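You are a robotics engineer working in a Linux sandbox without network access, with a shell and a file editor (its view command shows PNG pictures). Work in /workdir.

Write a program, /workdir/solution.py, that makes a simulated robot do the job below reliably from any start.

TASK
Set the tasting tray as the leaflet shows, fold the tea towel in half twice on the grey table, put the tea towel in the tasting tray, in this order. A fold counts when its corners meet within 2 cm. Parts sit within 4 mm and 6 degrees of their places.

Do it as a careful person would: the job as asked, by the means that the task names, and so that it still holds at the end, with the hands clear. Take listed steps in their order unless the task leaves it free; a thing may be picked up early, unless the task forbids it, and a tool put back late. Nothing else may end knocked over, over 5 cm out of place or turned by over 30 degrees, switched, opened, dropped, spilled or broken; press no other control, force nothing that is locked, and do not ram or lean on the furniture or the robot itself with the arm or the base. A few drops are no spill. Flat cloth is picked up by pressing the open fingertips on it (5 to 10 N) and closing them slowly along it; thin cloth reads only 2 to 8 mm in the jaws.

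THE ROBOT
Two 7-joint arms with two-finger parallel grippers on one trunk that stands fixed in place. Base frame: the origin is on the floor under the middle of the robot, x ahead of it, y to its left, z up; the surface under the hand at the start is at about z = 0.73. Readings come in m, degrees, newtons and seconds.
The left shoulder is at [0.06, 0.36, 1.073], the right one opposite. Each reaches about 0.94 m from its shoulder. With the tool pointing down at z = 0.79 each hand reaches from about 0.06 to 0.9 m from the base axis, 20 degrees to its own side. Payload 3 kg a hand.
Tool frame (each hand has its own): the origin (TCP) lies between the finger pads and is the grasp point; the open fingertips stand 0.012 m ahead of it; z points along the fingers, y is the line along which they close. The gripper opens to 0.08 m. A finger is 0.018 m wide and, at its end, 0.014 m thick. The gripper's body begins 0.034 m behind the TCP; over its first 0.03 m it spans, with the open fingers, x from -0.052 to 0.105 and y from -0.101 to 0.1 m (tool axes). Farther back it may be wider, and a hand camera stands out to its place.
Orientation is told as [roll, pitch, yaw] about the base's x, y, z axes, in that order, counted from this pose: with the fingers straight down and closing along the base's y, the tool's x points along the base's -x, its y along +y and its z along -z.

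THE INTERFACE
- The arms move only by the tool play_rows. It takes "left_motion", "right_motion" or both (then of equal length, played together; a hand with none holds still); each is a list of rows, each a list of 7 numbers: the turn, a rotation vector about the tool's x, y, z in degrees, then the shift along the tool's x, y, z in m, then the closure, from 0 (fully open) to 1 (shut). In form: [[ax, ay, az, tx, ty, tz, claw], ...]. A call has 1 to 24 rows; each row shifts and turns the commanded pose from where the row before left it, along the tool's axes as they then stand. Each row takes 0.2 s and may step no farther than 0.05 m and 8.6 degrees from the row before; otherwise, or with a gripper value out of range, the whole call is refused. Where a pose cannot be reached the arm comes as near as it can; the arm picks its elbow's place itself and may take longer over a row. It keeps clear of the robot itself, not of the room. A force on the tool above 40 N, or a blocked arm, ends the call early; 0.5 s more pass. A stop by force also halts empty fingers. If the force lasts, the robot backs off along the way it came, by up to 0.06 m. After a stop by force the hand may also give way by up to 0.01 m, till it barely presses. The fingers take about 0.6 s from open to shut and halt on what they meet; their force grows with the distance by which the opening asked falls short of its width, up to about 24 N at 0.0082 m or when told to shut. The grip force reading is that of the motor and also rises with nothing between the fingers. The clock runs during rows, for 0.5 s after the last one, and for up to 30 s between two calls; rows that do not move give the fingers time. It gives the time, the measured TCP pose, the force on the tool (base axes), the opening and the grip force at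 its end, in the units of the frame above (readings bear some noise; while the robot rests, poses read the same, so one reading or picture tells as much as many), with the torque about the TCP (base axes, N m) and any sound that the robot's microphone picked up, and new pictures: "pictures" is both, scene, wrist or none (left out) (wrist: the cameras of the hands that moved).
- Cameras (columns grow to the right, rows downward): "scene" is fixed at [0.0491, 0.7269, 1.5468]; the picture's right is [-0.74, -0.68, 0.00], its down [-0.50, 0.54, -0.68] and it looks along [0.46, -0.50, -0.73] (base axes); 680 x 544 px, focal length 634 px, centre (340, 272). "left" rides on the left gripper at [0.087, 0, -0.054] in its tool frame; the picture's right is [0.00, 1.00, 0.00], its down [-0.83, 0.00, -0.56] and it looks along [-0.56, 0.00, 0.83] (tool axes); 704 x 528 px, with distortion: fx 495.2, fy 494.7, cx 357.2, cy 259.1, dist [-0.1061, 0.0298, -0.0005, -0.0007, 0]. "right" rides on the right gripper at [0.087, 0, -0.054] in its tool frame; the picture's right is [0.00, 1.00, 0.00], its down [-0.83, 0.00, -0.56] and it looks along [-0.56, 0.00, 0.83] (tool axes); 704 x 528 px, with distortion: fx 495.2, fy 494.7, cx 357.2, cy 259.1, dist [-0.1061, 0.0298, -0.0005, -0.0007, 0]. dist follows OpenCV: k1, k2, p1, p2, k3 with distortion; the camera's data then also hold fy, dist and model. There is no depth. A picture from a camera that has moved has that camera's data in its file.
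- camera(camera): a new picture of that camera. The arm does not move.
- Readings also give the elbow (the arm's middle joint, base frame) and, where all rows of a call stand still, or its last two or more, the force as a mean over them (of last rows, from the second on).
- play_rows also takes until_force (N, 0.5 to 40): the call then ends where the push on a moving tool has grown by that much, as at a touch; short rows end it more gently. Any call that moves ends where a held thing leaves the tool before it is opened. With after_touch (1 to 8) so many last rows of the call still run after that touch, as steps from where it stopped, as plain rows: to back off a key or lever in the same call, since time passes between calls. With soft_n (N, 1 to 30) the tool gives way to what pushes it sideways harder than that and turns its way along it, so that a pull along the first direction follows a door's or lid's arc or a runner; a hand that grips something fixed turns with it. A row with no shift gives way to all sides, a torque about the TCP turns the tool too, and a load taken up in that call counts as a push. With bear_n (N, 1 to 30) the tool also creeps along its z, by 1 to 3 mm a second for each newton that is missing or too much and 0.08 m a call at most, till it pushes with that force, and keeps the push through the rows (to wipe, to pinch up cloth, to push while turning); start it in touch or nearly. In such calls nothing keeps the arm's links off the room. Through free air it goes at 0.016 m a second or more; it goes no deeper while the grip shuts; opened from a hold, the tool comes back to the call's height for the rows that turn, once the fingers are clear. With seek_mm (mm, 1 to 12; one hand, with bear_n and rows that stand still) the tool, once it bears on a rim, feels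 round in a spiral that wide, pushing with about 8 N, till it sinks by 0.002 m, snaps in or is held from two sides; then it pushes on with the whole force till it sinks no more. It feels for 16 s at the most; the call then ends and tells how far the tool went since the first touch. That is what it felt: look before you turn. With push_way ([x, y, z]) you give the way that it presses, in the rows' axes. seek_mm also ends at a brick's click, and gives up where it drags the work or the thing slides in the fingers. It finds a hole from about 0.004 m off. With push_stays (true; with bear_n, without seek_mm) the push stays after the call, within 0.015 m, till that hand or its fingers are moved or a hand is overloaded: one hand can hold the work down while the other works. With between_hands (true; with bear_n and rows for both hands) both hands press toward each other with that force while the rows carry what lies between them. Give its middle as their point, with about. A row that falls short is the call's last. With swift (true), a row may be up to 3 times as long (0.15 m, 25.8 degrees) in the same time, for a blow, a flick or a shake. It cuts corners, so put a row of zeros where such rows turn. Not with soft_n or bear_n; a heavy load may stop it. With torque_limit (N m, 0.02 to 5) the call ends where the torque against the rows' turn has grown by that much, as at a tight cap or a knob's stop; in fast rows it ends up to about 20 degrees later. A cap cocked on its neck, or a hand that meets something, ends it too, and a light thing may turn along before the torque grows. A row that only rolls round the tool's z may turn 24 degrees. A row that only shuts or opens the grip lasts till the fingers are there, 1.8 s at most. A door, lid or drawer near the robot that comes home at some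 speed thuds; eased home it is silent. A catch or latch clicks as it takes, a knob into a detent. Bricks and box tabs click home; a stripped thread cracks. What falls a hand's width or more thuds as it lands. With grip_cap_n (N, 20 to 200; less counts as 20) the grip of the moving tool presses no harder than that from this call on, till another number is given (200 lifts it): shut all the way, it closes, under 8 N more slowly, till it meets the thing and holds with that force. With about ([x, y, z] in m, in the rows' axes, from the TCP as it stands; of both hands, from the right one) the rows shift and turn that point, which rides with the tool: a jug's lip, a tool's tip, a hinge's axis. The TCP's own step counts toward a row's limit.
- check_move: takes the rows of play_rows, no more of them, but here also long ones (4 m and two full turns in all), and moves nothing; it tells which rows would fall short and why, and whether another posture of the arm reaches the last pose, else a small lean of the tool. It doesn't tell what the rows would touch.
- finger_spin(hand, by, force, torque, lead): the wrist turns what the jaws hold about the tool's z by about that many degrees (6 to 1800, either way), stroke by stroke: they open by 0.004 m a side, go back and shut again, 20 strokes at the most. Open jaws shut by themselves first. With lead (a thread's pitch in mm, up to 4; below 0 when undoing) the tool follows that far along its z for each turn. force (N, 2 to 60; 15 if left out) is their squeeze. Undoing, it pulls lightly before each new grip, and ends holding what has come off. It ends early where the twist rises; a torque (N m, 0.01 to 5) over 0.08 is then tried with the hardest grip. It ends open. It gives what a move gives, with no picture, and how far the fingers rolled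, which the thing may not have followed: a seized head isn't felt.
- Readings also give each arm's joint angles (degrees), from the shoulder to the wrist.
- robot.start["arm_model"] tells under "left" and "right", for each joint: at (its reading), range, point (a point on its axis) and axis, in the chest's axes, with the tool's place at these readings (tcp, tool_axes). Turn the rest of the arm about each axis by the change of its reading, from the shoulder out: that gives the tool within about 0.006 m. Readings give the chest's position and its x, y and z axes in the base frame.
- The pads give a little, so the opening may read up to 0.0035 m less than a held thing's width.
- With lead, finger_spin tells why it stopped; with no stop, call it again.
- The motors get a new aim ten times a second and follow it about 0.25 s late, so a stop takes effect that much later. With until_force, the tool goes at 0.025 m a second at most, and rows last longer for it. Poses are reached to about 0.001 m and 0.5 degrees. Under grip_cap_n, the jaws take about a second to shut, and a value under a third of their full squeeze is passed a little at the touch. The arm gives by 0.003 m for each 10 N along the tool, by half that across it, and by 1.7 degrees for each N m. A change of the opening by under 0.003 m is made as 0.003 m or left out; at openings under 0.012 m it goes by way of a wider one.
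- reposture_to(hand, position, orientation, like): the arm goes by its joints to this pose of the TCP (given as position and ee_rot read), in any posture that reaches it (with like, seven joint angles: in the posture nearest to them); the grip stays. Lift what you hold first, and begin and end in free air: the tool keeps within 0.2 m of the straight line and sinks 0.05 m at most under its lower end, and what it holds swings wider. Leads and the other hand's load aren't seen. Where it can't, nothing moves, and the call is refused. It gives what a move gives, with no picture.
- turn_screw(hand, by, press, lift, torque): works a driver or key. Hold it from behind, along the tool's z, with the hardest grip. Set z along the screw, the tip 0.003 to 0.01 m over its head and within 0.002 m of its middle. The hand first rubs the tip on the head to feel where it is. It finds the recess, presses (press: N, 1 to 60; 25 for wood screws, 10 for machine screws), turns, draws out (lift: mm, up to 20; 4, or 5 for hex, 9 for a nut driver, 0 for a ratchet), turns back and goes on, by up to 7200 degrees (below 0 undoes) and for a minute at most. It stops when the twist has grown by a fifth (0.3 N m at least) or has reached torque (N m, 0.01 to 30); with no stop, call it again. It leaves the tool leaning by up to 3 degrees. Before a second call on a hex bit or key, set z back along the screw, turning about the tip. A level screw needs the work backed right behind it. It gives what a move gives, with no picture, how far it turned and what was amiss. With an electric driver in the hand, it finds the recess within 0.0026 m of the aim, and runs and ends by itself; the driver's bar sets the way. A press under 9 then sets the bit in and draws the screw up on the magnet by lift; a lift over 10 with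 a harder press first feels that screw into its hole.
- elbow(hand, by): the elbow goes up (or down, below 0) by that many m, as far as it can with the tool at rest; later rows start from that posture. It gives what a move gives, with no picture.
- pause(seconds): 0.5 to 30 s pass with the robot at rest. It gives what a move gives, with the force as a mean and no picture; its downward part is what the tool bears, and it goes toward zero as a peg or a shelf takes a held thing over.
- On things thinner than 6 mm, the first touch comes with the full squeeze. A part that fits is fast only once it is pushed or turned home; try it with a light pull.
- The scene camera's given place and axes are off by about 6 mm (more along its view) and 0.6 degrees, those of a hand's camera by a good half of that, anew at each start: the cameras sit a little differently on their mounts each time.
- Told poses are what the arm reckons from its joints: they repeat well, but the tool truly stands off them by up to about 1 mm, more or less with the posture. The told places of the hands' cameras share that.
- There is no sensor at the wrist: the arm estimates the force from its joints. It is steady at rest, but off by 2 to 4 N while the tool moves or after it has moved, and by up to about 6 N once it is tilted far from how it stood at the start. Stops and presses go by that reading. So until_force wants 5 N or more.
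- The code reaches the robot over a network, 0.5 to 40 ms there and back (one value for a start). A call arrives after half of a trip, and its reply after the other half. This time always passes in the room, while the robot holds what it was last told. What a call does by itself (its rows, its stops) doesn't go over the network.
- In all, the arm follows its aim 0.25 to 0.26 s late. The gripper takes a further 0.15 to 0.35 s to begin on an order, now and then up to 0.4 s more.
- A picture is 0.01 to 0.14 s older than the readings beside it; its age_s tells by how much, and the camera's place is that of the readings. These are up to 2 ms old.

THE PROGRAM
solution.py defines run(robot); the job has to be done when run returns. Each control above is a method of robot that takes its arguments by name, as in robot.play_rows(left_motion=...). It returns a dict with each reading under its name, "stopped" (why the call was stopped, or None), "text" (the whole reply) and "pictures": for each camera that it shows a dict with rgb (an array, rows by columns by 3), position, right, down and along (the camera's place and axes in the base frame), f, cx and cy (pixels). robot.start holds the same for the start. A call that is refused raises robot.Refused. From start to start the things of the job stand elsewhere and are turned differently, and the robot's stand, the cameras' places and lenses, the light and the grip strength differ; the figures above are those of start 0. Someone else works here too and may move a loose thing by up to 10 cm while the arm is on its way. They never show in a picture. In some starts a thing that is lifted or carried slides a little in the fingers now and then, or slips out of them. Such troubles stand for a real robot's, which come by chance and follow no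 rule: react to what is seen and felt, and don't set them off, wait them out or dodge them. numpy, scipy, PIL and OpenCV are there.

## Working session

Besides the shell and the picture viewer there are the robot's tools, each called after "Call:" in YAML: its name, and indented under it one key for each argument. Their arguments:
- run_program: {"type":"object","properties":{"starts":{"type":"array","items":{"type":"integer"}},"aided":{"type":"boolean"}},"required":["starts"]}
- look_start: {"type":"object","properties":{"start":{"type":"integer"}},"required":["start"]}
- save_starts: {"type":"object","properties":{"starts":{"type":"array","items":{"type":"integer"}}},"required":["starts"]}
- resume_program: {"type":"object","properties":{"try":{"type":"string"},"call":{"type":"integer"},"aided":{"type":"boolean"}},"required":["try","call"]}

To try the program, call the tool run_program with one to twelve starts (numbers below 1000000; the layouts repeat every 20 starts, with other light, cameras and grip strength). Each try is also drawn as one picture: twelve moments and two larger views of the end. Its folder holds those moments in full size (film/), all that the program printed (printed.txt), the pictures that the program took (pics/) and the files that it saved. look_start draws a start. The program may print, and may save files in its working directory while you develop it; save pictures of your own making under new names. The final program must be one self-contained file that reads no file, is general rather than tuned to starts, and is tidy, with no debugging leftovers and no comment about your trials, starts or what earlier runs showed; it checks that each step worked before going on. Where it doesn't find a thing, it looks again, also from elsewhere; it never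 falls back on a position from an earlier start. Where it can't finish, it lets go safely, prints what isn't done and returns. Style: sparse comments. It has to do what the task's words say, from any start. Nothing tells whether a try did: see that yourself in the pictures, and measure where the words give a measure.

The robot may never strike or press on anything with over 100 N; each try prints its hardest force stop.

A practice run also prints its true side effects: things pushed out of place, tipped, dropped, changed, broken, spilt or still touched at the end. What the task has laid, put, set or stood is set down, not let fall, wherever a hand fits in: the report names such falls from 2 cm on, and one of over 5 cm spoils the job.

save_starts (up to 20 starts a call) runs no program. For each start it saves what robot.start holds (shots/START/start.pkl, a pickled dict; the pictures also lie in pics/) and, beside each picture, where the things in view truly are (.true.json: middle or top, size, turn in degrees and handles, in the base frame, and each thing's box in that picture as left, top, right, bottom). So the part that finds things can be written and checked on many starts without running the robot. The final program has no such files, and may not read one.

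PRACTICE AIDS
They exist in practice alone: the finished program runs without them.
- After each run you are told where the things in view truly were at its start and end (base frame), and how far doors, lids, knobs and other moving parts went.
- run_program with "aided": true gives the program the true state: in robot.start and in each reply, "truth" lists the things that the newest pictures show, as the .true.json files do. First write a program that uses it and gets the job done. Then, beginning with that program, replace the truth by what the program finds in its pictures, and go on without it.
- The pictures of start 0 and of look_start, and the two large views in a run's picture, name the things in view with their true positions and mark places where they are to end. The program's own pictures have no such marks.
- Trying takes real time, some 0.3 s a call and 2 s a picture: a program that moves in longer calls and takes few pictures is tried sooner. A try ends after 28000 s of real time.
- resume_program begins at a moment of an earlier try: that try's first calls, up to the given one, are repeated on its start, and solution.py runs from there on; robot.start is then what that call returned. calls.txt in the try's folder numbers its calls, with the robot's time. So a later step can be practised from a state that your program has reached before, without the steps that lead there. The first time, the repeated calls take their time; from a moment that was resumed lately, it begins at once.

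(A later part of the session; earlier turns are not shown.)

```bash
cd /workdir; cat src/10*.py src/30*.py
```

```text
# ---------------------------------------------------------------- pictures

def sample(image, uv):
    shape = uv.shape[:-1]
    flat = uv.reshape(-1, 2).astype(np.float32)
    grid = np.pad(flat, ((0, -len(flat) % 1024), (0, 0))).reshape(-1, 1024, 2)
    out = cv2.remap(image, grid, None, cv2.INTER_LINEAR, borderMode=cv2.BORDER_REPLICATE)
    return out.reshape(-1, *image.shape[2:])[:len(flat)].reshape(shape + image.shape[2:])


def camera_frame(picture):
    axes = np.array([picture["right"], picture["down"], picture["along"]], float).T
    return frame(np.array(picture["position"], float), Rotation.from_matrix(axes).as_matrix())


class View:
    """A hand camera's picture. `lens` is the camera's told frame on the tool; `mount` corrects it (shift, turn)."""

    def __init__(self, picture, lens, width, mount):
        told = camera_frame(picture)
        self.hand = told @ np.linalg.inv(lens)
        self.told_place, self.told_axes, self.mount = told[:3, 3], told[:3, :3], mount
        self.rgb = picture["rgb"].astype(np.float32)
        self.focal = np.array([picture["f"], picture.get("fy", picture["f"])])
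        self.centre = np.array([picture["cx"], picture["cy"]])
        self.warp = np.array(picture.get("dist", np.zeros(5)), float)
        self.log = np.log(cv2.GaussianBlur(self.rgb, (0, 0), 0.8) + 8)
        self.free = np.zeros(self.rgb.shape[:2], np.float32)
        self.free[2:-2, 2:-2] = 1
        for side in (-1, 1):
            pad = block((-0.012, 0.012), (width / 2 - 0.003, width / 2 + 0.018), (-0.008, 0.015), 1)
            root = block((-0.014, 0.014), (width / 2 + 0.004, width / 2 + 0.03), (-0.02, -0.012), 1)
            corners = self.project(carried(self.hand, np.r_[pad, root] * [1, side, 1]), True)
            cv2.fillConvexPoly(self.free, cv2.convexHull(corners.astype(np.int32)), 0)

    def pose(self, mount=None):
        mount = self.mount if mount is None else mount
        return (self.told_place + self.told_axes @ mount[:3],
                self.told_axes @ Rotation.from_rotvec(mount[3:]).as_matrix())

    @property
    def place(self):
        return self.pose()[0]

    def project(self, points, far_off=False):
        place, axes = self.pose()
        q = (points - place) @ axes
        depth = np.maximum(q[..., 2], 1e-4)
        x, y = q[..., 0] / depth, q[..., 1] / depth
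        r2 = x * x + y * y
        k1, k2, p1, p2, k3 = self.warp
        gain = 1 + r2 * (k1 + r2 * (k2 + r2 * k3))
        uv = np.stack([x * gain + 2 * p1 * x * y + p2 * (r2 + 2 * x * x),
                       y * gain + p1 * (r2 + 2 * y * y) + 2 * p2 * x * y], -1) * self.focal + self.centre
        return np.clip(uv, -2e3, 3e3) if far_off else np.where(r2[..., None] < 2, uv, -50.0)

    def sees(self, points):
        return sample(self.free, self.project(points)) > 0.99

    def rays(self, uv):
        matrix = np.array([[self.focal[0], 0, self.centre[0]], [0, self.focal[1], self.centre[1]], [0, 0, 1]])
        flat = cv2.undistortPoints(np.asarray(uv, float).reshape(-1, 1, 2), matrix, self.warp).reshape(-1, 2)
        return np.c_[flat, np.ones(len(flat))] @ self.pose()[1].T

    def chart(self, grid, height=0.0):
        """The picture laid on a level plane, and where it is valid."""
        points = grid.points(height)
        uv = self.project(points)
        fineness = grid.cell * self.focal[0] / np.linalg.norm(points.mean((0, 1)) - self.place)
        return sample(cv2.GaussianBlur(self.rgb, (0, 0), max(0.5, 0.4 * fineness)), uv), sample(self.free, uv) > 0.99


class Grid:
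    """A level raster; rows run along x and columns along y."""

    def __init__(self, low, high, cell):
        self.low, self.cell = np.array(low[:2], float), cell
        self.shape = tuple(int(n) + 1 for n in (np.array(high[:2]) - self.low) / cell)

    @classmethod
    def around(cls, middle, reach, cell):
        return cls(np.array(middle[:2]) - reach, np.array(middle[:2]) + reach, cell)

    def points(self, height=0.0):
        xy = self.xy(np.moveaxis(np.indices(self.shape), 0, -1))
        return np.dstack([xy, np.full(self.shape, TABLE + height)])

    def xy(self, index):
        return self.low + np.asarray(index) * self.cell

    def index(self, xy):
        return (np.asarray(xy)[..., :2] - self.low) / self.cell

    def read(self, image, xy):
        return sample(image.astype(np.float32), self.index(xy)[..., ::-1])


def blur(image, sigma):
    return cv2.GaussianBlur(image.astype(np.float32), (0, 0), sigma)


def slopes(image):
    return cv2.Sobel(image, -1, 0, 1, scale=0.125), cv2.Sobel(image, -1, 1, 0, scale=0.125)


def edge_field(log, valid, spread):
    """Edge direction as a doubled angle, of length near 1 on a clear edge."""
    a, b = slopes(log)
    aa, bb, ab = (blur(v.sum(2), spread) for v in (a * a, b * b, a * b))
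    floor = 2.5 * np.median((aa + bb)[valid]) + 3e-4 if valid.any() else 1.0
    gain = cv2.erode(valid.astype(np.float32), np.ones((5, 5))) / (aa + bb + floor)
    return ((aa - bb) * gain).astype(np.float32), (2 * ab * gain).astype(np.float32)


def hues(rgb):
    """Red against green and blue against green, as log ratios."""
    log = np.log(rgb + 4)
    return log[..., 0] - log[..., 1], log[..., 2] - log[..., 1]


def ring_score(field, radii, cell):
    """For each cell, the share of these circles round it that runs along edges."""
    size = int(max(radii) / cell) + 3
    i, j = np.mgrid[-size:size + 1, -size:size + 1]
    r, angle = np.hypot(i, j), 2 * np.arctan2(j, i)
    band = sum(np.exp(-0.5 * ((r - radius / cell) / 0.6) ** 2) for radius in radii)
    band /= band.sum()
    return sum(cv2.filter2D(f, -1, (band * k).astype(np.float32), borderType=cv2.BORDER_CONSTANT)
               for f, k in zip(field, (np.cos(angle), np.sin(angle))))


def ring_mean(image, inner, outer, cell):
    size = int(outer / cell) + 1
    r = np.hypot(*np.mgrid[-size:size + 1, -size:size + 1]) * cell
    band = ((r >= inner) & (r <= outer)).astype(np.float32)
    return cv2.filter2D(image.astype(np.float32), -1, band / band.sum())


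def peaks(score, apart, count):
    score, found = score.copy(), []
    for _ in range(count):
        i, j = np.unravel_index(score.argmax(), score.shape)
        found.append((float(score[i, j]), (i, j)))
        cv2.circle(score, (int(j), int(i)), int(apart), -1, -1)
    return found


# ---------------------------------------------------------------- the arms

def hand_points(width):
    """The hand with its camera, in the tool's axes."""
    tip = block((-0.009, 0.009), (width / 2, width / 2 + 0.014), (-0.005, 0.012))
    root = block((-0.012, 0.012), (width / 2 + 0.008, width / 2 + 0.026), (-0.034, -0.014))
    return np.r_[tip, root, tip * [1, -1, 1], root * [1, -1, 1],
                 block((-0.026, 0.026), (-0.103, 0.103), (-0.034, -0.034)),
                 block((-0.03, 0.03), (-0.103, 0.103), (-0.11, -0.07), 0.04),
                 block((-0.053, -0.026), (-0.019, 0.019), (-0.08, -0.043), 0.013),
                 block((0.072, 0.112), (-0.016, 0.016), (-0.08, -0.044), 0.014),
                 block((0.03, 0.07), (0, 0), (-0.07, -0.07), 0.02),
                 block((-0.05, 0.05), (-0.05, 0.05), (-0.26, -0.11), 0.05)]


def strain(hand, point, axes):
    """0 where the arm stands easily, over 1 where it cannot stand."""
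    reach = point - 0.207 * axes[:, 2] - SHOULDER[hand]
    outward = unit(reach - axes[:, 2] * (reach @ axes[:, 2]))
    span = np.linalg.norm(reach - 0.088 * outward)
    twist = np.degrees(np.arctan2(np.cross(-axes[:, 0], outward) @ axes[:, 2], -axes[:, 0] @ outward))
    inward = twist if hand == "right" else -twist
    return max(0.0, (0.29 - span) / 0.075, (span - 0.64) / 0.07, (-inward - 85) / 28, (inward - 120) / 50)


def own_yaw(hand, yaw):
    """This yaw, counted within the range of the hand's last joint."""
    middle = 50 if hand == "right" else -50
    return middle + wrap(yaw - middle)


def between(a, b, t):
    turn = Rotation.from_matrix(a[1].T @ b[1]).as_rotvec()
    return a[0] + (b[0] - a[0]) * t, a[1] @ Rotation.from_rotvec(turn * t).as_matrix()


class Arms:
    def __init__(self, robot):
        self.robot, self.now = robot, robot.start
        self.opening = {h: 0.08 if self.width(h) > 0.07 else 0.0 for h in HANDS}
        self.mount = {h: np.zeros(6) for h in HANDS}
        self.lens = {h: np.linalg.inv(frame(*self.pose(h))) @ camera_frame(self.now["pictures"][h]) for h in HANDS}

    def point(self, hand):
        return np.array(self.now[hand + "_position"], float)

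    def axes(self, hand):
        roll, pitch, yaw = self.now[hand + "_ee_rot"]
        return tool(yaw, pitch, roll)

    def pose(self, hand):
        return self.point(hand), self.axes(hand)

    def width(self, hand):
        return self.now[hand + "_gripper_width"]

    def force(self, hand):
        return np.array(self.now[hand + "_contact_force"], float)

    def look(self, hand):
        picture = self.robot.camera(camera=hand)["pictures"][hand]
        return View(picture, self.lens[hand], self.width(hand), self.mount[hand])

    def play(self, rows, **options):
        """Play rows for each hand; returns why they stopped early, if they did."""
        for k in range(0, len(next(iter(rows.values()))), 24):
            motions = {hand + "_motion": some[k:k + 24] for hand, some in rows.items()}
            self.now = self.robot.play_rows(pictures="none", **motions, **options)
            if self.now["stopped"]:
                return self.now["stopped"]
        return None

    def follow(self, paths, step=0.04, **options):
        """Lead each hand through its (point, axes) poses, in step with the other."""
        last = {hand: self.pose(hand) for hand in paths}
        rows = {hand: [] for hand in paths}
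        for goals in zip(*paths.values()):
            legs = {hand: (last[hand], (np.asarray(p, float), axes)) for hand, (p, axes) in zip(paths, goals)}
            count = int(np.ceil(max(max(np.linalg.norm(b[0] - a[0]) / step, 1e-3,
                                        np.degrees(Rotation.from_matrix(a[1].T @ b[1]).magnitude()) / 8)
                                    for a, b in legs.values())))
            for hand, leg in legs.items():
                for k in range(count):
                    (p, axes), (q, turned) = between(*leg, k / count), between(*leg, (k + 1) / count)
                    turn = Rotation.from_matrix(axes.T @ turned).as_rotvec(degrees=True)
                    rows[hand].append([*turn.tolist(), *((q - p) @ axes).tolist(), 1 - self.opening[hand] / 0.08])
                last[hand] = leg[1]
        return self.play(rows, **options)

    def move(self, hand, point, axes=None, step=0.04, **options):
        return self.follow({hand: [(point, self.axes(hand) if axes is None else axes)]}, step, **options)

    def shift(self, hands, by, step=0.04, **options):
        return self.follow({h: [(self.point(h) + by, self.axes(h))] for h in hands}, step, **options)

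    def settle(self, hand, point, axes, step=0.02):
        for _ in range(3):
            stopped = self.move(hand, point, axes, step)
            if stopped or np.linalg.norm(self.point(hand) - point) < 0.0007:
                return stopped
        return None

    def grip(self, hands, opening, rows=1):
        return self.grip_each(dict.fromkeys(hands, opening), rows)

    def grip_each(self, openings, rows=1, still=None):
        """Set each hand's opening; the finger on the side that its still points to keeps its place."""
        steps = {}
        for hand, opening in openings.items():
            side = np.sign(np.dot(still[hand], self.axes(hand)[:2, 1])) if still else 0
            widths = np.linspace(min(self.width(hand), 0.08), opening, rows + 1)
            # Rows with a shift, however slight, do not wait for the fingers, which then move evenly.
            steps[hand] = [[0.0, 0.0, 0.0, 0.0, float((a - b) / 2 * side), 5e-5 * (-1) ** k * (rows > 1), float(np.clip(1 - b / 0.08, 0, 1))]
                           for k, (a, b) in enumerate(zip(widths, widths[1:]))]
            self.opening[hand] = opening
        return self.play(steps)

    def wait(self, seconds):
        self.now = self.robot.pause(seconds=seconds)

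    def untangle(self, hand):
        """Near its limits an arm swings the elbow out and keeps it there; bring it back in free air."""
        joints = self.now[hand + "_joint angles"]
        if abs(joints[2]) > 60 or abs(joints[0]) > 90:
            try:
                self.now = self.robot.reposture_to(hand=hand, position=PARK[hand].tolist(), orientation=[0, 0, 0],
                                                   like=[0, -20, 0, 140, 0, 60, 0])
            except self.robot.Refused:
                pass


class Bench:
    """What is known of the table, and how to move over it."""

    def __init__(self, robot):
        self.arms = Arms(robot)
        self.tray = None
        self.near_edge = None
        self.left_end = None
        self.leaflet = None
        self.loose = {}
        self.seated = []

    def foot_of(self, part):
        return at(self.tray.pocket(part.pocket), part.seat) if part in self.seated else self.loose.get(part)

    def leaflet_x(self, y):
        return self.leaflet[0] + self.leaflet[1] * y

    def room(self, points, without=()):
        """The least gap between these points and the things on the table."""
        height, gaps = points[:, 2] - TABLE, [np.ones(len(points))]
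        for part in LEAFLET_ORDER:
            foot = self.foot_of(part)
            if foot is not None and part not in without:
                gaps.append(np.maximum(np.linalg.norm(points[:, :2] - foot[:2], axis=1) - part.radius,
                                       points[:, 2] - foot[2] - part.height))
        if self.tray and "tray" not in without:
            local = self.tray.local(points)
            gaps.append(np.maximum(self.tray.gap(points), height - np.where(local[:, 0] > 0.04, WALL, DECK)))
        if self.leaflet and self.tray:
            before = (self.leaflet_x(points[:, 1]) + 0.5 * height - points[:, 0]) * 0.89 - 0.004
            gaps.append(np.max([before, height - 0.27, 0.11 - self.tray.local(points)[:, 1]], axis=0))
        return float(np.min(gaps))

    def travel(self, hand, point, axes, load=None, without=(), margin=0.012, step=0.04, slack=0.012, again=True):
        """Go up, across and down, as low as clears everything; it ends higher if there is no room."""
        arms = self.arms
        body = hand_points(max(arms.width(hand), arms.opening[hand]))
        body = body if load is None else np.r_[body, load]
        point = np.array(point, float)
        while self.room(body @ axes.T + point, without) < min(margin, 0.008) and point[2] < 1.12:
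            point[2] += 0.004
        start, goal = arms.pose(hand), (point, axes)
        detours = [0.0] if load is None or dist(start[0], point) < 0.1 else [0.0, 0.05, 0.1]
        sideways = np.cross(UP, unit((point - start[0]) * [1, 1, 0])) * np.sign(start[0][1] - point[1])
        yaws = [own_yaw(hand, heading(r[:, 1]) - 90) for r in (start[1], axes)]

        def route(level, detour):
            a, b = ((np.r_[p[:2], max(p[2], level)], r) for p, r in (start, goal))
            if np.ptp(yaws) > 165:
                return [a, ((a[0] + b[0]) / 2, tool(np.mean(yaws))), b]
            return [a] + [(p + detour * sideways, r) for p, r in (between(a, b, t) for t in (0.3, 0.8)) if detour] + [b]

        def clear(poses):
            for a, b in zip(poses, poses[1:]):
                turn = np.degrees(Rotation.from_matrix(a[1].T @ b[1]).magnitude())
                for t in np.linspace(0, 1, int(max(dist(a[0], b[0]) / 0.012, turn / 6)) + 2):
                    p, r = between(a, b, t)
                    if self.room(body @ r.T + p, without) <= margin:
                        return False
            return True

        routes = (route(level, d) for level in np.arange(min(start[0][2], point[2]), 1.12, 0.01) for d in detours)
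        path = next(filter(clear, routes), route(1.12, 0.0))
        path = ([path[0]] * 2 if path[0][0][2] > start[0][2] + 0.002 else []) + path[1:]
        path += [path[-1], goal] if path[-1][0][2] > point[2] + 0.002 else []
        stopped = arms.follow({hand: path}, step)
        if again and not stopped and load is None and np.linalg.norm(arms.point(hand) - point) > slack:
            self.step_aside(hand)
            return self.travel(hand, point, axes, load, without, margin, step, slack, False)
        if stopped or np.linalg.norm(arms.point(hand) - point) > slack:
            raise Trouble(f"the {hand} hand did not arrive ({stopped})")

    def step_aside(self, hand):
        """Away from the other arm, as far as there is room."""
        point, axes = self.arms.pose(hand)
        body = hand_points(0.08) @ axes.T + point
        for shift in (0.15, 0.1, 0.05):
            shift = np.r_[shift * OUTWARD[hand], 0]
            if min(self.room(body + t * shift) for t in np.linspace(0.1, 1, 10)) > 0.012:
                self.arms.shift([hand], shift)
                break

    def park(self, hand):
        self.travel(hand, PARK[hand], tool())
        self.arms.untangle(hand)

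    def viewpoint(self, hand, target, distance, yaw=0.0, pitch=30.0):
        """A pose with the target in the middle of the hand's picture."""
        def cost(pose, change):
            tight = ramp(self.room(hand_points(0.08) @ pose[1].T + pose[0]), 0.03, 0.0)
            return change + 3 * strain(hand, *pose) ** 2 + 9 * tight

        options = []
        for turn in (0, -20, 20):
            for lean in range(-15, 56, 5):
                axes = tool(yaw + turn, lean)
                pose = (target - axes @ (LENS + distance * LENS_AXIS), axes)
                options.append((cost(pose, abs(lean - pitch) / 30 + abs(turn) / 30), pose))
        return min(options, key=lambda o: o[0])[1]

    def look_at(self, hand, target, distance, yaw=0.0, pitch=30.0):
        self.arms.opening[hand] = 0.08
        self.travel(hand, *self.viewpoint(hand, target, distance, yaw, pitch), margin=0.025, step=0.048, slack=0.07)
        return self.arms.look(hand)

    def find_tray(self):
        places = [(0.5, -0.33), (0.42, -0.42), (0.62, -0.3), (0.4, -0.15), (0.6, -0.55), (0.55, 0.0), (0.45, -0.65)]
        for xy in ([self.tray.row] if self.tray else []) + places:
            view = self.look_at("right", at(xy), 0.48)
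            score, tray = spot_tray(view, Grid.around(xy, 0.36, 0.001), self.seated)
            note("tray", round(score, 2), tray)
            if score > 0.5:
                self.tray = tray
                return view
        raise Trouble("the tray was not found")

    def note_borders(self, view):
        low = self.tray.spot(0, 0.12) - [0.22, 0]
        edge, leaflet = spot_borders(view, Grid(low, low + [0.7, 0.55], 0.001))
        self.near_edge, self.leaflet = edge or self.near_edge, leaflet or self.leaflet

    def find_table_end(self, x):
        for left, distance in ((0.8, 0.4), (0.7, 0.5), (0.95, 0.5), (0.55, 0.5)):
            xy = np.array([x, self.tray.row[1] + left])
            self.left_end = spot_table_end(self.look_at("left", at(xy), distance), Grid(xy - [0.16, 0.25], xy + [0.2, 0.25], 0.001))
            note("table end", self.left_end, self.tray.row[1] + .855)
            if self.left_end:
                return
        raise Trouble("the table's end was not found")

    def calibrate(self, hand, views, marks_in, layout, slack):
        """Fit the camera's offset on its mount; marks_in(view) gives the points of the layout that a view shows."""
        mount = self.arms.mount[hand]
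        counts = {}
        for depth in (0.0, -0.005, 0.005, -0.01, 0.01):
            mount[:] = [0, 0, depth, 0, 0, 0]
            counts[depth] = sum(len(marks_in(view)) for view in views)
            if counts[depth] >= 2.5 * len(views):
                break
        mount[2] = max(counts, key=counts.get)
        for _ in range(2):
            marks = [marks_in(view) for view in views]
            if sum(len(m) > 1 for m in marks) < len(views) - 1:
                return False
            fitted, misfit = fit_mount(list(zip(views, marks)), mount, layout, slack)
            note("mount", hand, np.round(fitted * 1e3, 1), round(misfit, 2), [len(m) for m in marks], counts)
            if misfit > 1.5:
                return False
            mount[:] = fitted
        return True

    def calibrate_right(self):
        """On the tray's pockets."""
        for _ in range(3):
            views = [self.find_tray()]
            views += [self.look_at("right", at(self.tray.row, DECK), distance, yaw, 15)
                      for yaw, distance in ((75, 0.24), (-75, 0.24), (0, 0.2))]
            layout = {k: at(self.tray.pocket(k), DECK) for k in range(3)}
            if self.calibrate("right", views, lambda view: fit_pockets(view, self.tray)[1], layout, 0.05):
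                self.tray = fit_pockets(views[-1], self.tray)[0] or self.tray
                return
        raise Trouble("the views of the tray do not agree")

    def calibrate_left(self):
        """On the loose parts, whose places the right hand's camera has given."""
        self.park("right")
        known = {part: foot + UP * part.face[0][0] for part, foot in self.loose.items()}
        target = np.mean(sorted(known.values(), key=lambda p: dist(p, SHOULDER["left"]))[:3], axis=0)
        views = [self.look_at("left", target, distance, yaw, 15) for yaw, distance in ((0, 0.42), (-100, 0.27), (-30, 0.25))]

        def marks_in(view):
            feet = {part: fit_part(view, part, foot) for part, foot in self.loose.items() if view.sees(known[part])}
            return {part: foot + UP * part.face[0][0] for part, foot in feet.items()
                    if foot is not None and dist(foot, known[part]) < 0.025}

        self.calibrate("left", views, marks_in, known, 0.002)
        self.park("left")
```

```bash
cd /workdir; cat src/40*.py
```

```text
# ---------------------------------------------------------------- setting the tray

SEARCH = [np.zeros(2)] + [r * way(a) for r, first in ((0.0016, 0), (0.003, 30)) for a in range(first, 360, 60)]


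def part_points(part):
    return outline([(h, part.radius) for h in (0, part.height / 2, part.height)], count=12)[0]


def grasp_pose(part, foot, yaw, lean):
    """The tool's pose with its pads on the upper end of the part."""
    axes = tool(yaw, lean)
    height = part.tips + 0.012 * np.cos(np.radians(lean)) + 0.008 * abs(np.sin(np.radians(lean)))
    middle = min(height - 0.003, (part.tips + part.height) / 2)
    return foot + UP * middle + axes[:, 2] * (height - middle) / axes[2, 2], axes


class Hold:
    """Where a part sits in the fingers. Its edges, as seen right after gripping, tell if it slides or swings."""

    def __init__(self, part, hand, view, foot):
        self.part, self.hand = part, hand
        self.points, self.tangents = outline(part.face + part.sides, heading(view.place - foot), 55, 60)
        self.down = -view.hand[2, :3]
        self.seat = np.linalg.inv(view.hand) @ frame(foot, np.eye(3))
        self.seat[1, 3] = 0
        nudges = [frame([x, y, 0], np.eye(3)) @ self.seat for x, y in block((-0.003, 0.003), (-0.003, 0.003), (0, 0), 0.0004)[:, :2]]
        sharpness = self.profiles(view, nudges)[..., 4:9].max(-1).mean(-1)
        self.seat[1, 3] = nudges[sharpness.argmax()][1, 3]
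        self.first, self.slide = self.seat, 0.0
        self.edges = self.profiles(view, [self.seat])[0]
        self.edges -= self.edges.mean(-1, keepdims=True)

    def profiles(self, view, seats):
        """For each seat and each circle of the part, the mean edge strength across it."""
        poses = view.hand @ np.array(seats)
        uv, ahead = (view.project(p @ poses[:, :3, :3].transpose(0, 2, 1) + poses[:, None, :3, 3])
                     for p in (self.points, self.points + 0.0005 * self.tangents))
        normal = (ahead - uv)[..., ::-1] * [1, -1] / (np.linalg.norm(ahead - uv, axis=-1, keepdims=True) + 1e-9)
        across = sample(view.log, uv[:, :, None] + normal[:, :, None] * np.linspace(-8.5, 8.5, 14)[:, None])
        slope = np.linalg.norm(np.diff(across, axis=2), axis=-1)
        return (slope / (slope + 0.06)).reshape(len(seats), len(self.part.face + self.part.sides), -1, 13).mean(2)

    def moved(self, slide, swing):
        return frame(slide * self.down, Rotation.from_euler("y", swing, degrees=True).as_matrix()) @ self.first

    def best(self, view, slides, swings, circles):
        trials = [(slide, swing) for slide in slides for swing in swings]
        now, then = self.profiles(view, [self.moved(*t) for t in trials])[:, :circles], self.edges[:circles]
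        now -= now.mean(-1, keepdims=True)
        power = (then ** 2).sum()
        match = (now * then).sum((1, 2)) / np.sqrt(power * np.maximum((now ** 2).sum((1, 2)), 0.5 * power))
        return float(match.max()), trials[match.argmax()]

    def update(self, view):
        """Follow a slide by the upper circles, as the foot may be hidden; returns whether the part hangs straight."""
        upper = sum(height > 0.005 for height, _ in self.part.face + self.part.sides)
        still = self.best(view, self.slide + np.array([-0.0003, 0, 0.0003]), [0], upper)[0]
        slid, (slide, _) = self.best(view, np.arange(-0.01, 0.02, 0.0003), [0], upper)
        note("   hold", round(still, 2), round(slid, 2), round(slide * 1e3, 1))
        if max(still, slid) < 0.6:
            swung, motion = self.best(view, np.arange(-0.003, 0.012, 0.0006), np.arange(-30, 30.1, 1.2), None)
            note("   swung", round(swung, 2), round(motion[0] * 1e3, 1), round(motion[1], 1))
            if swung > 0.8:
                self.seat = self.moved(*motion)
                return abs(motion[1]) < 3
        if slid > still + 0.15:
            self.slide = slide
        self.seat = self.moved(self.slide, 0)
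        return max(still, slid) > 0.4

    def load(self, slack=0.0):
        points = carried(self.seat, part_points(self.part))
        return np.r_[points, points + slack * self.down]

    def pose_for(self, foot, yaw):
        """The tool's pose that stands the part upright on this point."""
        upright = self.seat[:3, :3].T
        axes = spin(yaw - heading(upright[:, 1]) + 90) @ upright
        return foot - axes @ self.seat[:3, 3], axes

    def mask(self, view):
        corners = view.project(carried(view.hand, self.load() * 1.05), True)
        cv2.fillConvexPoly(view.free, cv2.convexHull(corners.astype(np.int32)), 0)


class TraySetter:
    def __init__(self, bench):
        self.bench, self.arms = bench, bench.arms
        self.hold = None

    def goal(self, part):
        return at(self.bench.tray.pocket(part.pocket), part.seat)

    def survey(self, wanted):
        """Look over the table until the wanted part is found."""
        bench = self.bench
        spots = [(0.12, 0.27), (0.08, 0.33), (0.14, 0.05), (0.1, 0.48), (0.0, 0.2), (0.22, 0.25), (0.1, -0.15)]
        views = []
        bench.loose.pop(wanted, None)
        for k, spot in enumerate(spots):
            views.append(bench.look_at("right", at(bench.tray.spot(*spot)), 0.5, 12 * (k % 2), 30 - 18 * (k % 2)))
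            bench.note_borders(views[-1])
            self.note_parts(views)
            missing = [p for p in LEAFLET_ORDER if bench.foot_of(p) is None]
            if bench.leaflet and wanted not in missing and (not missing or k >= 3):
                return
        if wanted not in bench.loose:
            raise Trouble(f"the {wanted.name} was not found")

    def note_parts(self, views):
        bench = self.bench
        grid = Grid(bench.tray.row - [0.2, 0.3], bench.tray.row + [0.42, 0.7], 0.001)
        taken = [bench.foot_of(p) for p in bench.seated]
        found = {}
        for part in LEAFLET_ORDER:
            if part in bench.seated:
                continue
            for score, xy in spot_part(views[-1], part, grid, count=4):
                if score > (0.55 if part.colour in (is_grey, is_green) else 0.3) and all(dist(xy, t) > 0.028 for t in taken):
                    if part.colour is is_grey and CUP not in bench.seated:
                        score = self.agreement(views, part, xy)
                    found[part] = max(found.get(part, (0.35, None)), (score, xy), key=lambda f: f[0])
        bench.loose.update({part: at(xy) for part, (_, xy) in found.items() if xy is not None})
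        note("  parts", {p.name: (round(s, 2), None if xy is None else xy.round(3).tolist()) for p, (s, xy) in found.items()})

    @staticmethod
    def agreement(views, part, xy):
        """Cup and basket have the same rim. It coincides between views only at its true height, and the cup's is white."""
        feet = [(view, fit_part(view, part, at(xy))) for view in views if view.sees(at(xy, part.height))]
        feet = [(view, foot) for view, foot in feet if foot is not None and dist(foot, xy) < 0.02]
        if len(feet) < 2 or (min(whiteness(view, part, foot) for view, foot in feet) > 0.27) != (part is CUP):
            return 0.0
        return float(ramp(np.median([dist(foot, xy) for _, foot in feet[:-1]]), 0.006, 0.001))

    def inspect(self, part, foot):
        """Where the part stands near this place, seen aslant and from above, and whether it stands level."""
        views = [self.bench.look_at("right", foot + UP * part.height, 0.19, 0, pitch) for pitch in (0, 34)]
        foot = locate(views, part, foot)
        note("  inspect", part.name, None if foot is None else (((foot - self.goal(part)) * 1e3).round(1), [round(fit_level(v, part.face, foot)[1], 2) for v in views]), self.arms.robot.truth[TRUE[part.name]]["tilt"])
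        return foot, foot is not None and fit_level(views[0], part.face, foot, give=0.003)[1] > 0.72

    def stance(self, hand, part, foot, lean, width, without):
        """The best turn of the hand at this place: (cost, yaw)."""
        body, options = hand_points(width), []
        for yaw in range(-100, 101, 10):
            point, axes = grasp_pose(part, foot, yaw, lean)
            gap = self.bench.room(body @ axes.T + point, without)
            effort = max(strain(hand, point, axes), strain(hand, point + 0.07 * UP, axes))
            options.append((ramp(gap, 0.016, 0.004) + 10 * ramp(gap, 0.004, -0.02) + effort ** 2
                            + 10 * ramp(effort, 0.85, 1.2) + abs(yaw) / 300, yaw))
        return min(options)

    def plan(self, hand, part, goal):
        """(cost, lean, yaw to take it, yaw to put it down); the lean stays, so the part stays upright."""
        foot, options = self.bench.loose[part], []
        stack = [part, part.under, part.under and part.under.under]
        for lean in (0, 10, -10, 18, -18, 26):
            take = self.stance(hand, part, foot, lean, min(part.grip + 0.022, 0.08), stack if foot[2] > TABLE + 0.02 else [part])
            put = self.stance(hand, part, goal, lean, part.grip + 0.012, stack)
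            options.append((take[0] + put[0] + abs(lean) / 40, lean, take[1], put[1]))
        return min(options)

    def take(self, hand, part, lean, yaw):
        bench, arms = self.bench, self.arms
        arms.opening[hand] = min(part.grip + 0.022, 0.08)
        place = bench.loose[part]
        point, axes = grasp_pose(part, place, yaw, lean)
        bench.travel(hand, point + 0.075 * UP, axes, margin=0.02)
        view = arms.look(hand)
        foot = fit_part(view, part, place)
        if foot is None or dist(foot, place) > 0.012:
            raise Trouble(f"the {part.name} is not where it was")
        if part is CUP and whiteness(view, part, foot) < 0.2:
            raise Trouble("this is not the cup")
        point = grasp_pose(part, foot, yaw, lean)[0]
        stopped = arms.move(hand, np.r_[point[:2], foot[2] + part.height + 0.022], axes, 0.025)
        score, xy = spot_part(arms.look(hand), part, Grid.around(foot, 0.04, 0.0007), foot[2] - TABLE, 1)[0]
        if stopped or score < 0.15 or dist(xy, foot) > 0.005:
            raise Trouble(f"the {part.name} has moved")
        if arms.move(hand, point, axes, 0.005, until_force=12) or arms.settle(hand, point, axes):
            raise Trouble(f"the fingers met something at the {part.name}")
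        arms.grip([hand], 0.0)
        hold = Hold(part, hand, arms.look(hand), foot)
        note("  grip", arms.width(hand), (hold.seat[:3, 3] * 1e3).round(1))
        if abs(arms.width(hand) - part.grip) > 0.004:
            raise Trouble(f"the {part.name} is not well in the fingers")
        del bench.loose[part]
        self.hold = hold

    def holding(self):
        return self.hold and abs(self.arms.width(self.hold.hand) - self.hold.part.grip) < 0.005

    def check(self, straight=True):
        if not self.holding():
            raise Trouble(f"the {self.hold.part.name} slipped out")
        view = self.arms.look(self.hold.hand)
        if not self.hold.update(view) and straight:
            raise Trouble(f"the {self.hold.part.name} has turned in the fingers")
        self.hold.mask(view)
        return view

    def carry(self, foot, yaw):
        hold = self.hold
        self.bench.travel(hold.hand, *hold.pose_for(foot, yaw), hold.load(0.008), margin=0.006, step=0.03)

    def sight(self, view, part):
        """The middle of the opening that the part goes into."""
        tray = self.bench.tray
        if part.under:
            foot = fit_part(view, part.under, self.goal(part.under))
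        else:
            radius = POCKETS[part.pocket][1]
            grid = Grid.around(tray.pocket(part.pocket), radius + 0.016, 0.0007)
            rgb, valid = view.chart(grid, DECK)
            (score, index), = peaks(ring_score(edge_field(np.log(rgb + 8), valid, 0.8), [radius], grid.cell), 1, 1)
            foot, share = fit_level(view, [(DECK, radius)], at(grid.xy(index)))
            foot = foot if score > 0.25 and share > 0.5 else None
        if foot is None:
            raise Trouble(f"the place for the {part.name} was not seen")
        note("  sight", ((foot[:2] - tray.pocket(part.pocket)) * 1e3).round(1))
        tray.row = tray.row + foot[:2] - tray.pocket(part.pocket)
        return foot[:2]

    def insert(self, xy, yaw):
        """Try the aim, then a ring round it, until the part sinks in."""
        arms, hold = self.arms, self.hold
        part, hand = hold.part, hold.hand
        self.bench.travel(hand, *hold.pose_for(at(xy, part.entry + 0.014), yaw), hold.load(), margin=0.002, step=0.025)
        for offset in SEARCH:
            self.check()
            above, axes = hold.pose_for(at(xy + offset, part.entry + 0.003), yaw)
            if arms.settle(hand, above, axes, 0.01):
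                break
            free = arms.force(hand)[2]
            arms.move(hand, above - 0.007 * UP, axes, 0.0025)
            note("  probe", (offset * 1e3).round(1), round((above[2] - arms.point(hand)[2] - 0.003) * 1e3, 1), arms.force(hand))
            if above[2] - arms.point(hand)[2] > 0.0053 and arms.force(hand)[2] - free < 7:
                home = np.r_[arms.point(hand)[:2], above[2] - 0.003 - part.entry + part.seat]
                if arms.point(hand)[2] > home[2] + 0.008:
                    arms.move(hand, home + 0.004 * UP, axes, 0.005, until_force=12)
                arms.move(hand, home, axes, 0.002, until_force=9)
                note("  home", round((arms.point(hand)[2] - home[2]) * 1e3, 1), arms.force(hand))
                slide = hold.slide
                self.check(straight=False)
                if arms.point(hand)[2] - (hold.slide - slide) < home[2] + min(0.009, part.entry - part.seat - 0.002):
                    return
            arms.move(hand, np.r_[arms.point(hand)[:2], above[2] + 0.002], axes, 0.008)
        raise Trouble(f"the {part.name} does not go in")

    def release(self):
        hand, self.hold = self.hold.hand, None
        self.arms.grip([hand], min(self.arms.width(hand) + 0.012, 0.08))
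        self.arms.shift([hand], 0.05 * UP, 0.02)

    def free_spot(self, hand):
        """Bare table beside the tray, in easy reach."""
        bench = self.bench
        spots = [at(bench.tray.spot(ahead, left)) for ahead in np.arange(0, 0.25, 0.03) for left in np.arange(0.17, 0.34, 0.03)]
        return max(spots, key=lambda p: min(bench.room(p[None]), 0.07)
                   - 0.05 * max(strain(h, p + 0.06 * UP, tool()) for h in {hand, "right"}))

    def put_down(self, spot, yaw):
        hold = self.hold
        self.arms.shift([hold.hand], 0.015 * UP, 0.015)
        self.carry(spot + 0.016 * UP, yaw)
        self.check(straight=False)
        self.arms.move(hold.hand, *hold.pose_for(spot + 0.006 * UP, yaw), step=0.003, until_force=9)
        self.arms.move(hold.hand, *hold.pose_for(spot - 0.002 * UP, yaw), step=0.003, until_force=9)
        self.bench.loose[hold.part] = spot
        self.release()

    def set_part(self, part):
        bench = self.bench
        cost, lean, take_yaw, put_yaw = self.plan("right", part, self.goal(part))
        note(" plan", part.name, round(cost, 2), lean, take_yaw, put_yaw)
        if cost > 3:
            spot = self.free_spot("left")
            other = self.plan("left", part, spot)
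            if other[0] < cost - 1:
                bench.park("right")
                self.take("left", part, *other[1:3])
                self.put_down(spot, other[3])
                bench.park("left")
                return
        self.take("right", part, lean, take_yaw)
        aside = way(put_yaw) * (2 * part.radius - 0.005)
        self.arms.shift(["right"], 0.016 * UP, 0.008)
        self.carry(at(self.goal(part)[:2] + aside, max(part.entry + 0.018, WALL + 0.016)), put_yaw)
        self.insert(self.sight(self.check(), part), put_yaw)
        self.release()
        bench.loose[part] = self.goal(part)

    def recover(self):
        """Set down what is held, get the hands clear and find the tray again."""
        bench, arms = self.bench, self.arms
        if self.holding():
            hand = self.hold.hand
            try:
                self.put_down(self.free_spot(hand), heading(arms.axes(hand)[:, 1]) - 90)
            except Trouble:
                if self.holding():
                    raise
        if self.hold:
            point, goal = arms.point(self.hold.hand), self.goal(self.hold.part)
            bench.loose[self.hold.part], self.hold = goal if dist(point, goal) < 0.03 else at(point), None
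        for hand in HANDS:
            if arms.point(hand)[2] < TABLE + 0.16:
                arms.grip([hand], min(arms.width(hand) + 0.012, 0.08))
                arms.shift([hand], 0.08 * UP, 0.02)
        bench.park("left")
        bench.find_tray()

    def find(self, part):
        """Bring the part's place up to date; returns whether it sits where it belongs."""
        bench = self.bench
        for surveyed in (False, True):
            if part in bench.loose and bench.tray.gap(bench.loose[part]) < 0:
                foot, level = self.inspect(part, bench.loose[part])
                if foot is not None:
                    bench.loose[part] = foot
                    return level and dist(foot, self.goal(part)) < 0.006 and abs(foot[2] - self.goal(part)[2]) < 0.004
            if not surveyed:
                self.survey(part)
        return False

    def recheck(self):
        """Whatever no longer shows in its place counts as loose again."""
        bench = self.bench
        view = bench.find_tray()
        for part in (CUP_LID, TIMER, CADDY_LID):
            foot = fit_part(view, part, self.goal(part))
            if foot is None or dist(foot, self.goal(part)) > 0.005:
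                bench.seated.remove(part)
                bench.loose[part] = self.goal(part)

    def run(self):
        bench = self.bench
        for rechecks in range(3):
            for part in LEAFLET_ORDER:
                for _ in range(8):
                    try:
                        if part in bench.seated:
                            break
                        if self.find(part):
                            del bench.loose[part]
                            bench.seated.append(part)
                        else:
                            self.set_part(part)
                    except Trouble as trouble:
                        note("TROUBLE", trouble, self.arms.robot.truth.get(TRUE[part.name]))
                        self.recover()
                if part not in bench.seated:
                    raise Trouble(f"the {part.name} could not be set")
            if rechecks < 2:
                self.recheck()
            if not bench.loose:
                return
```

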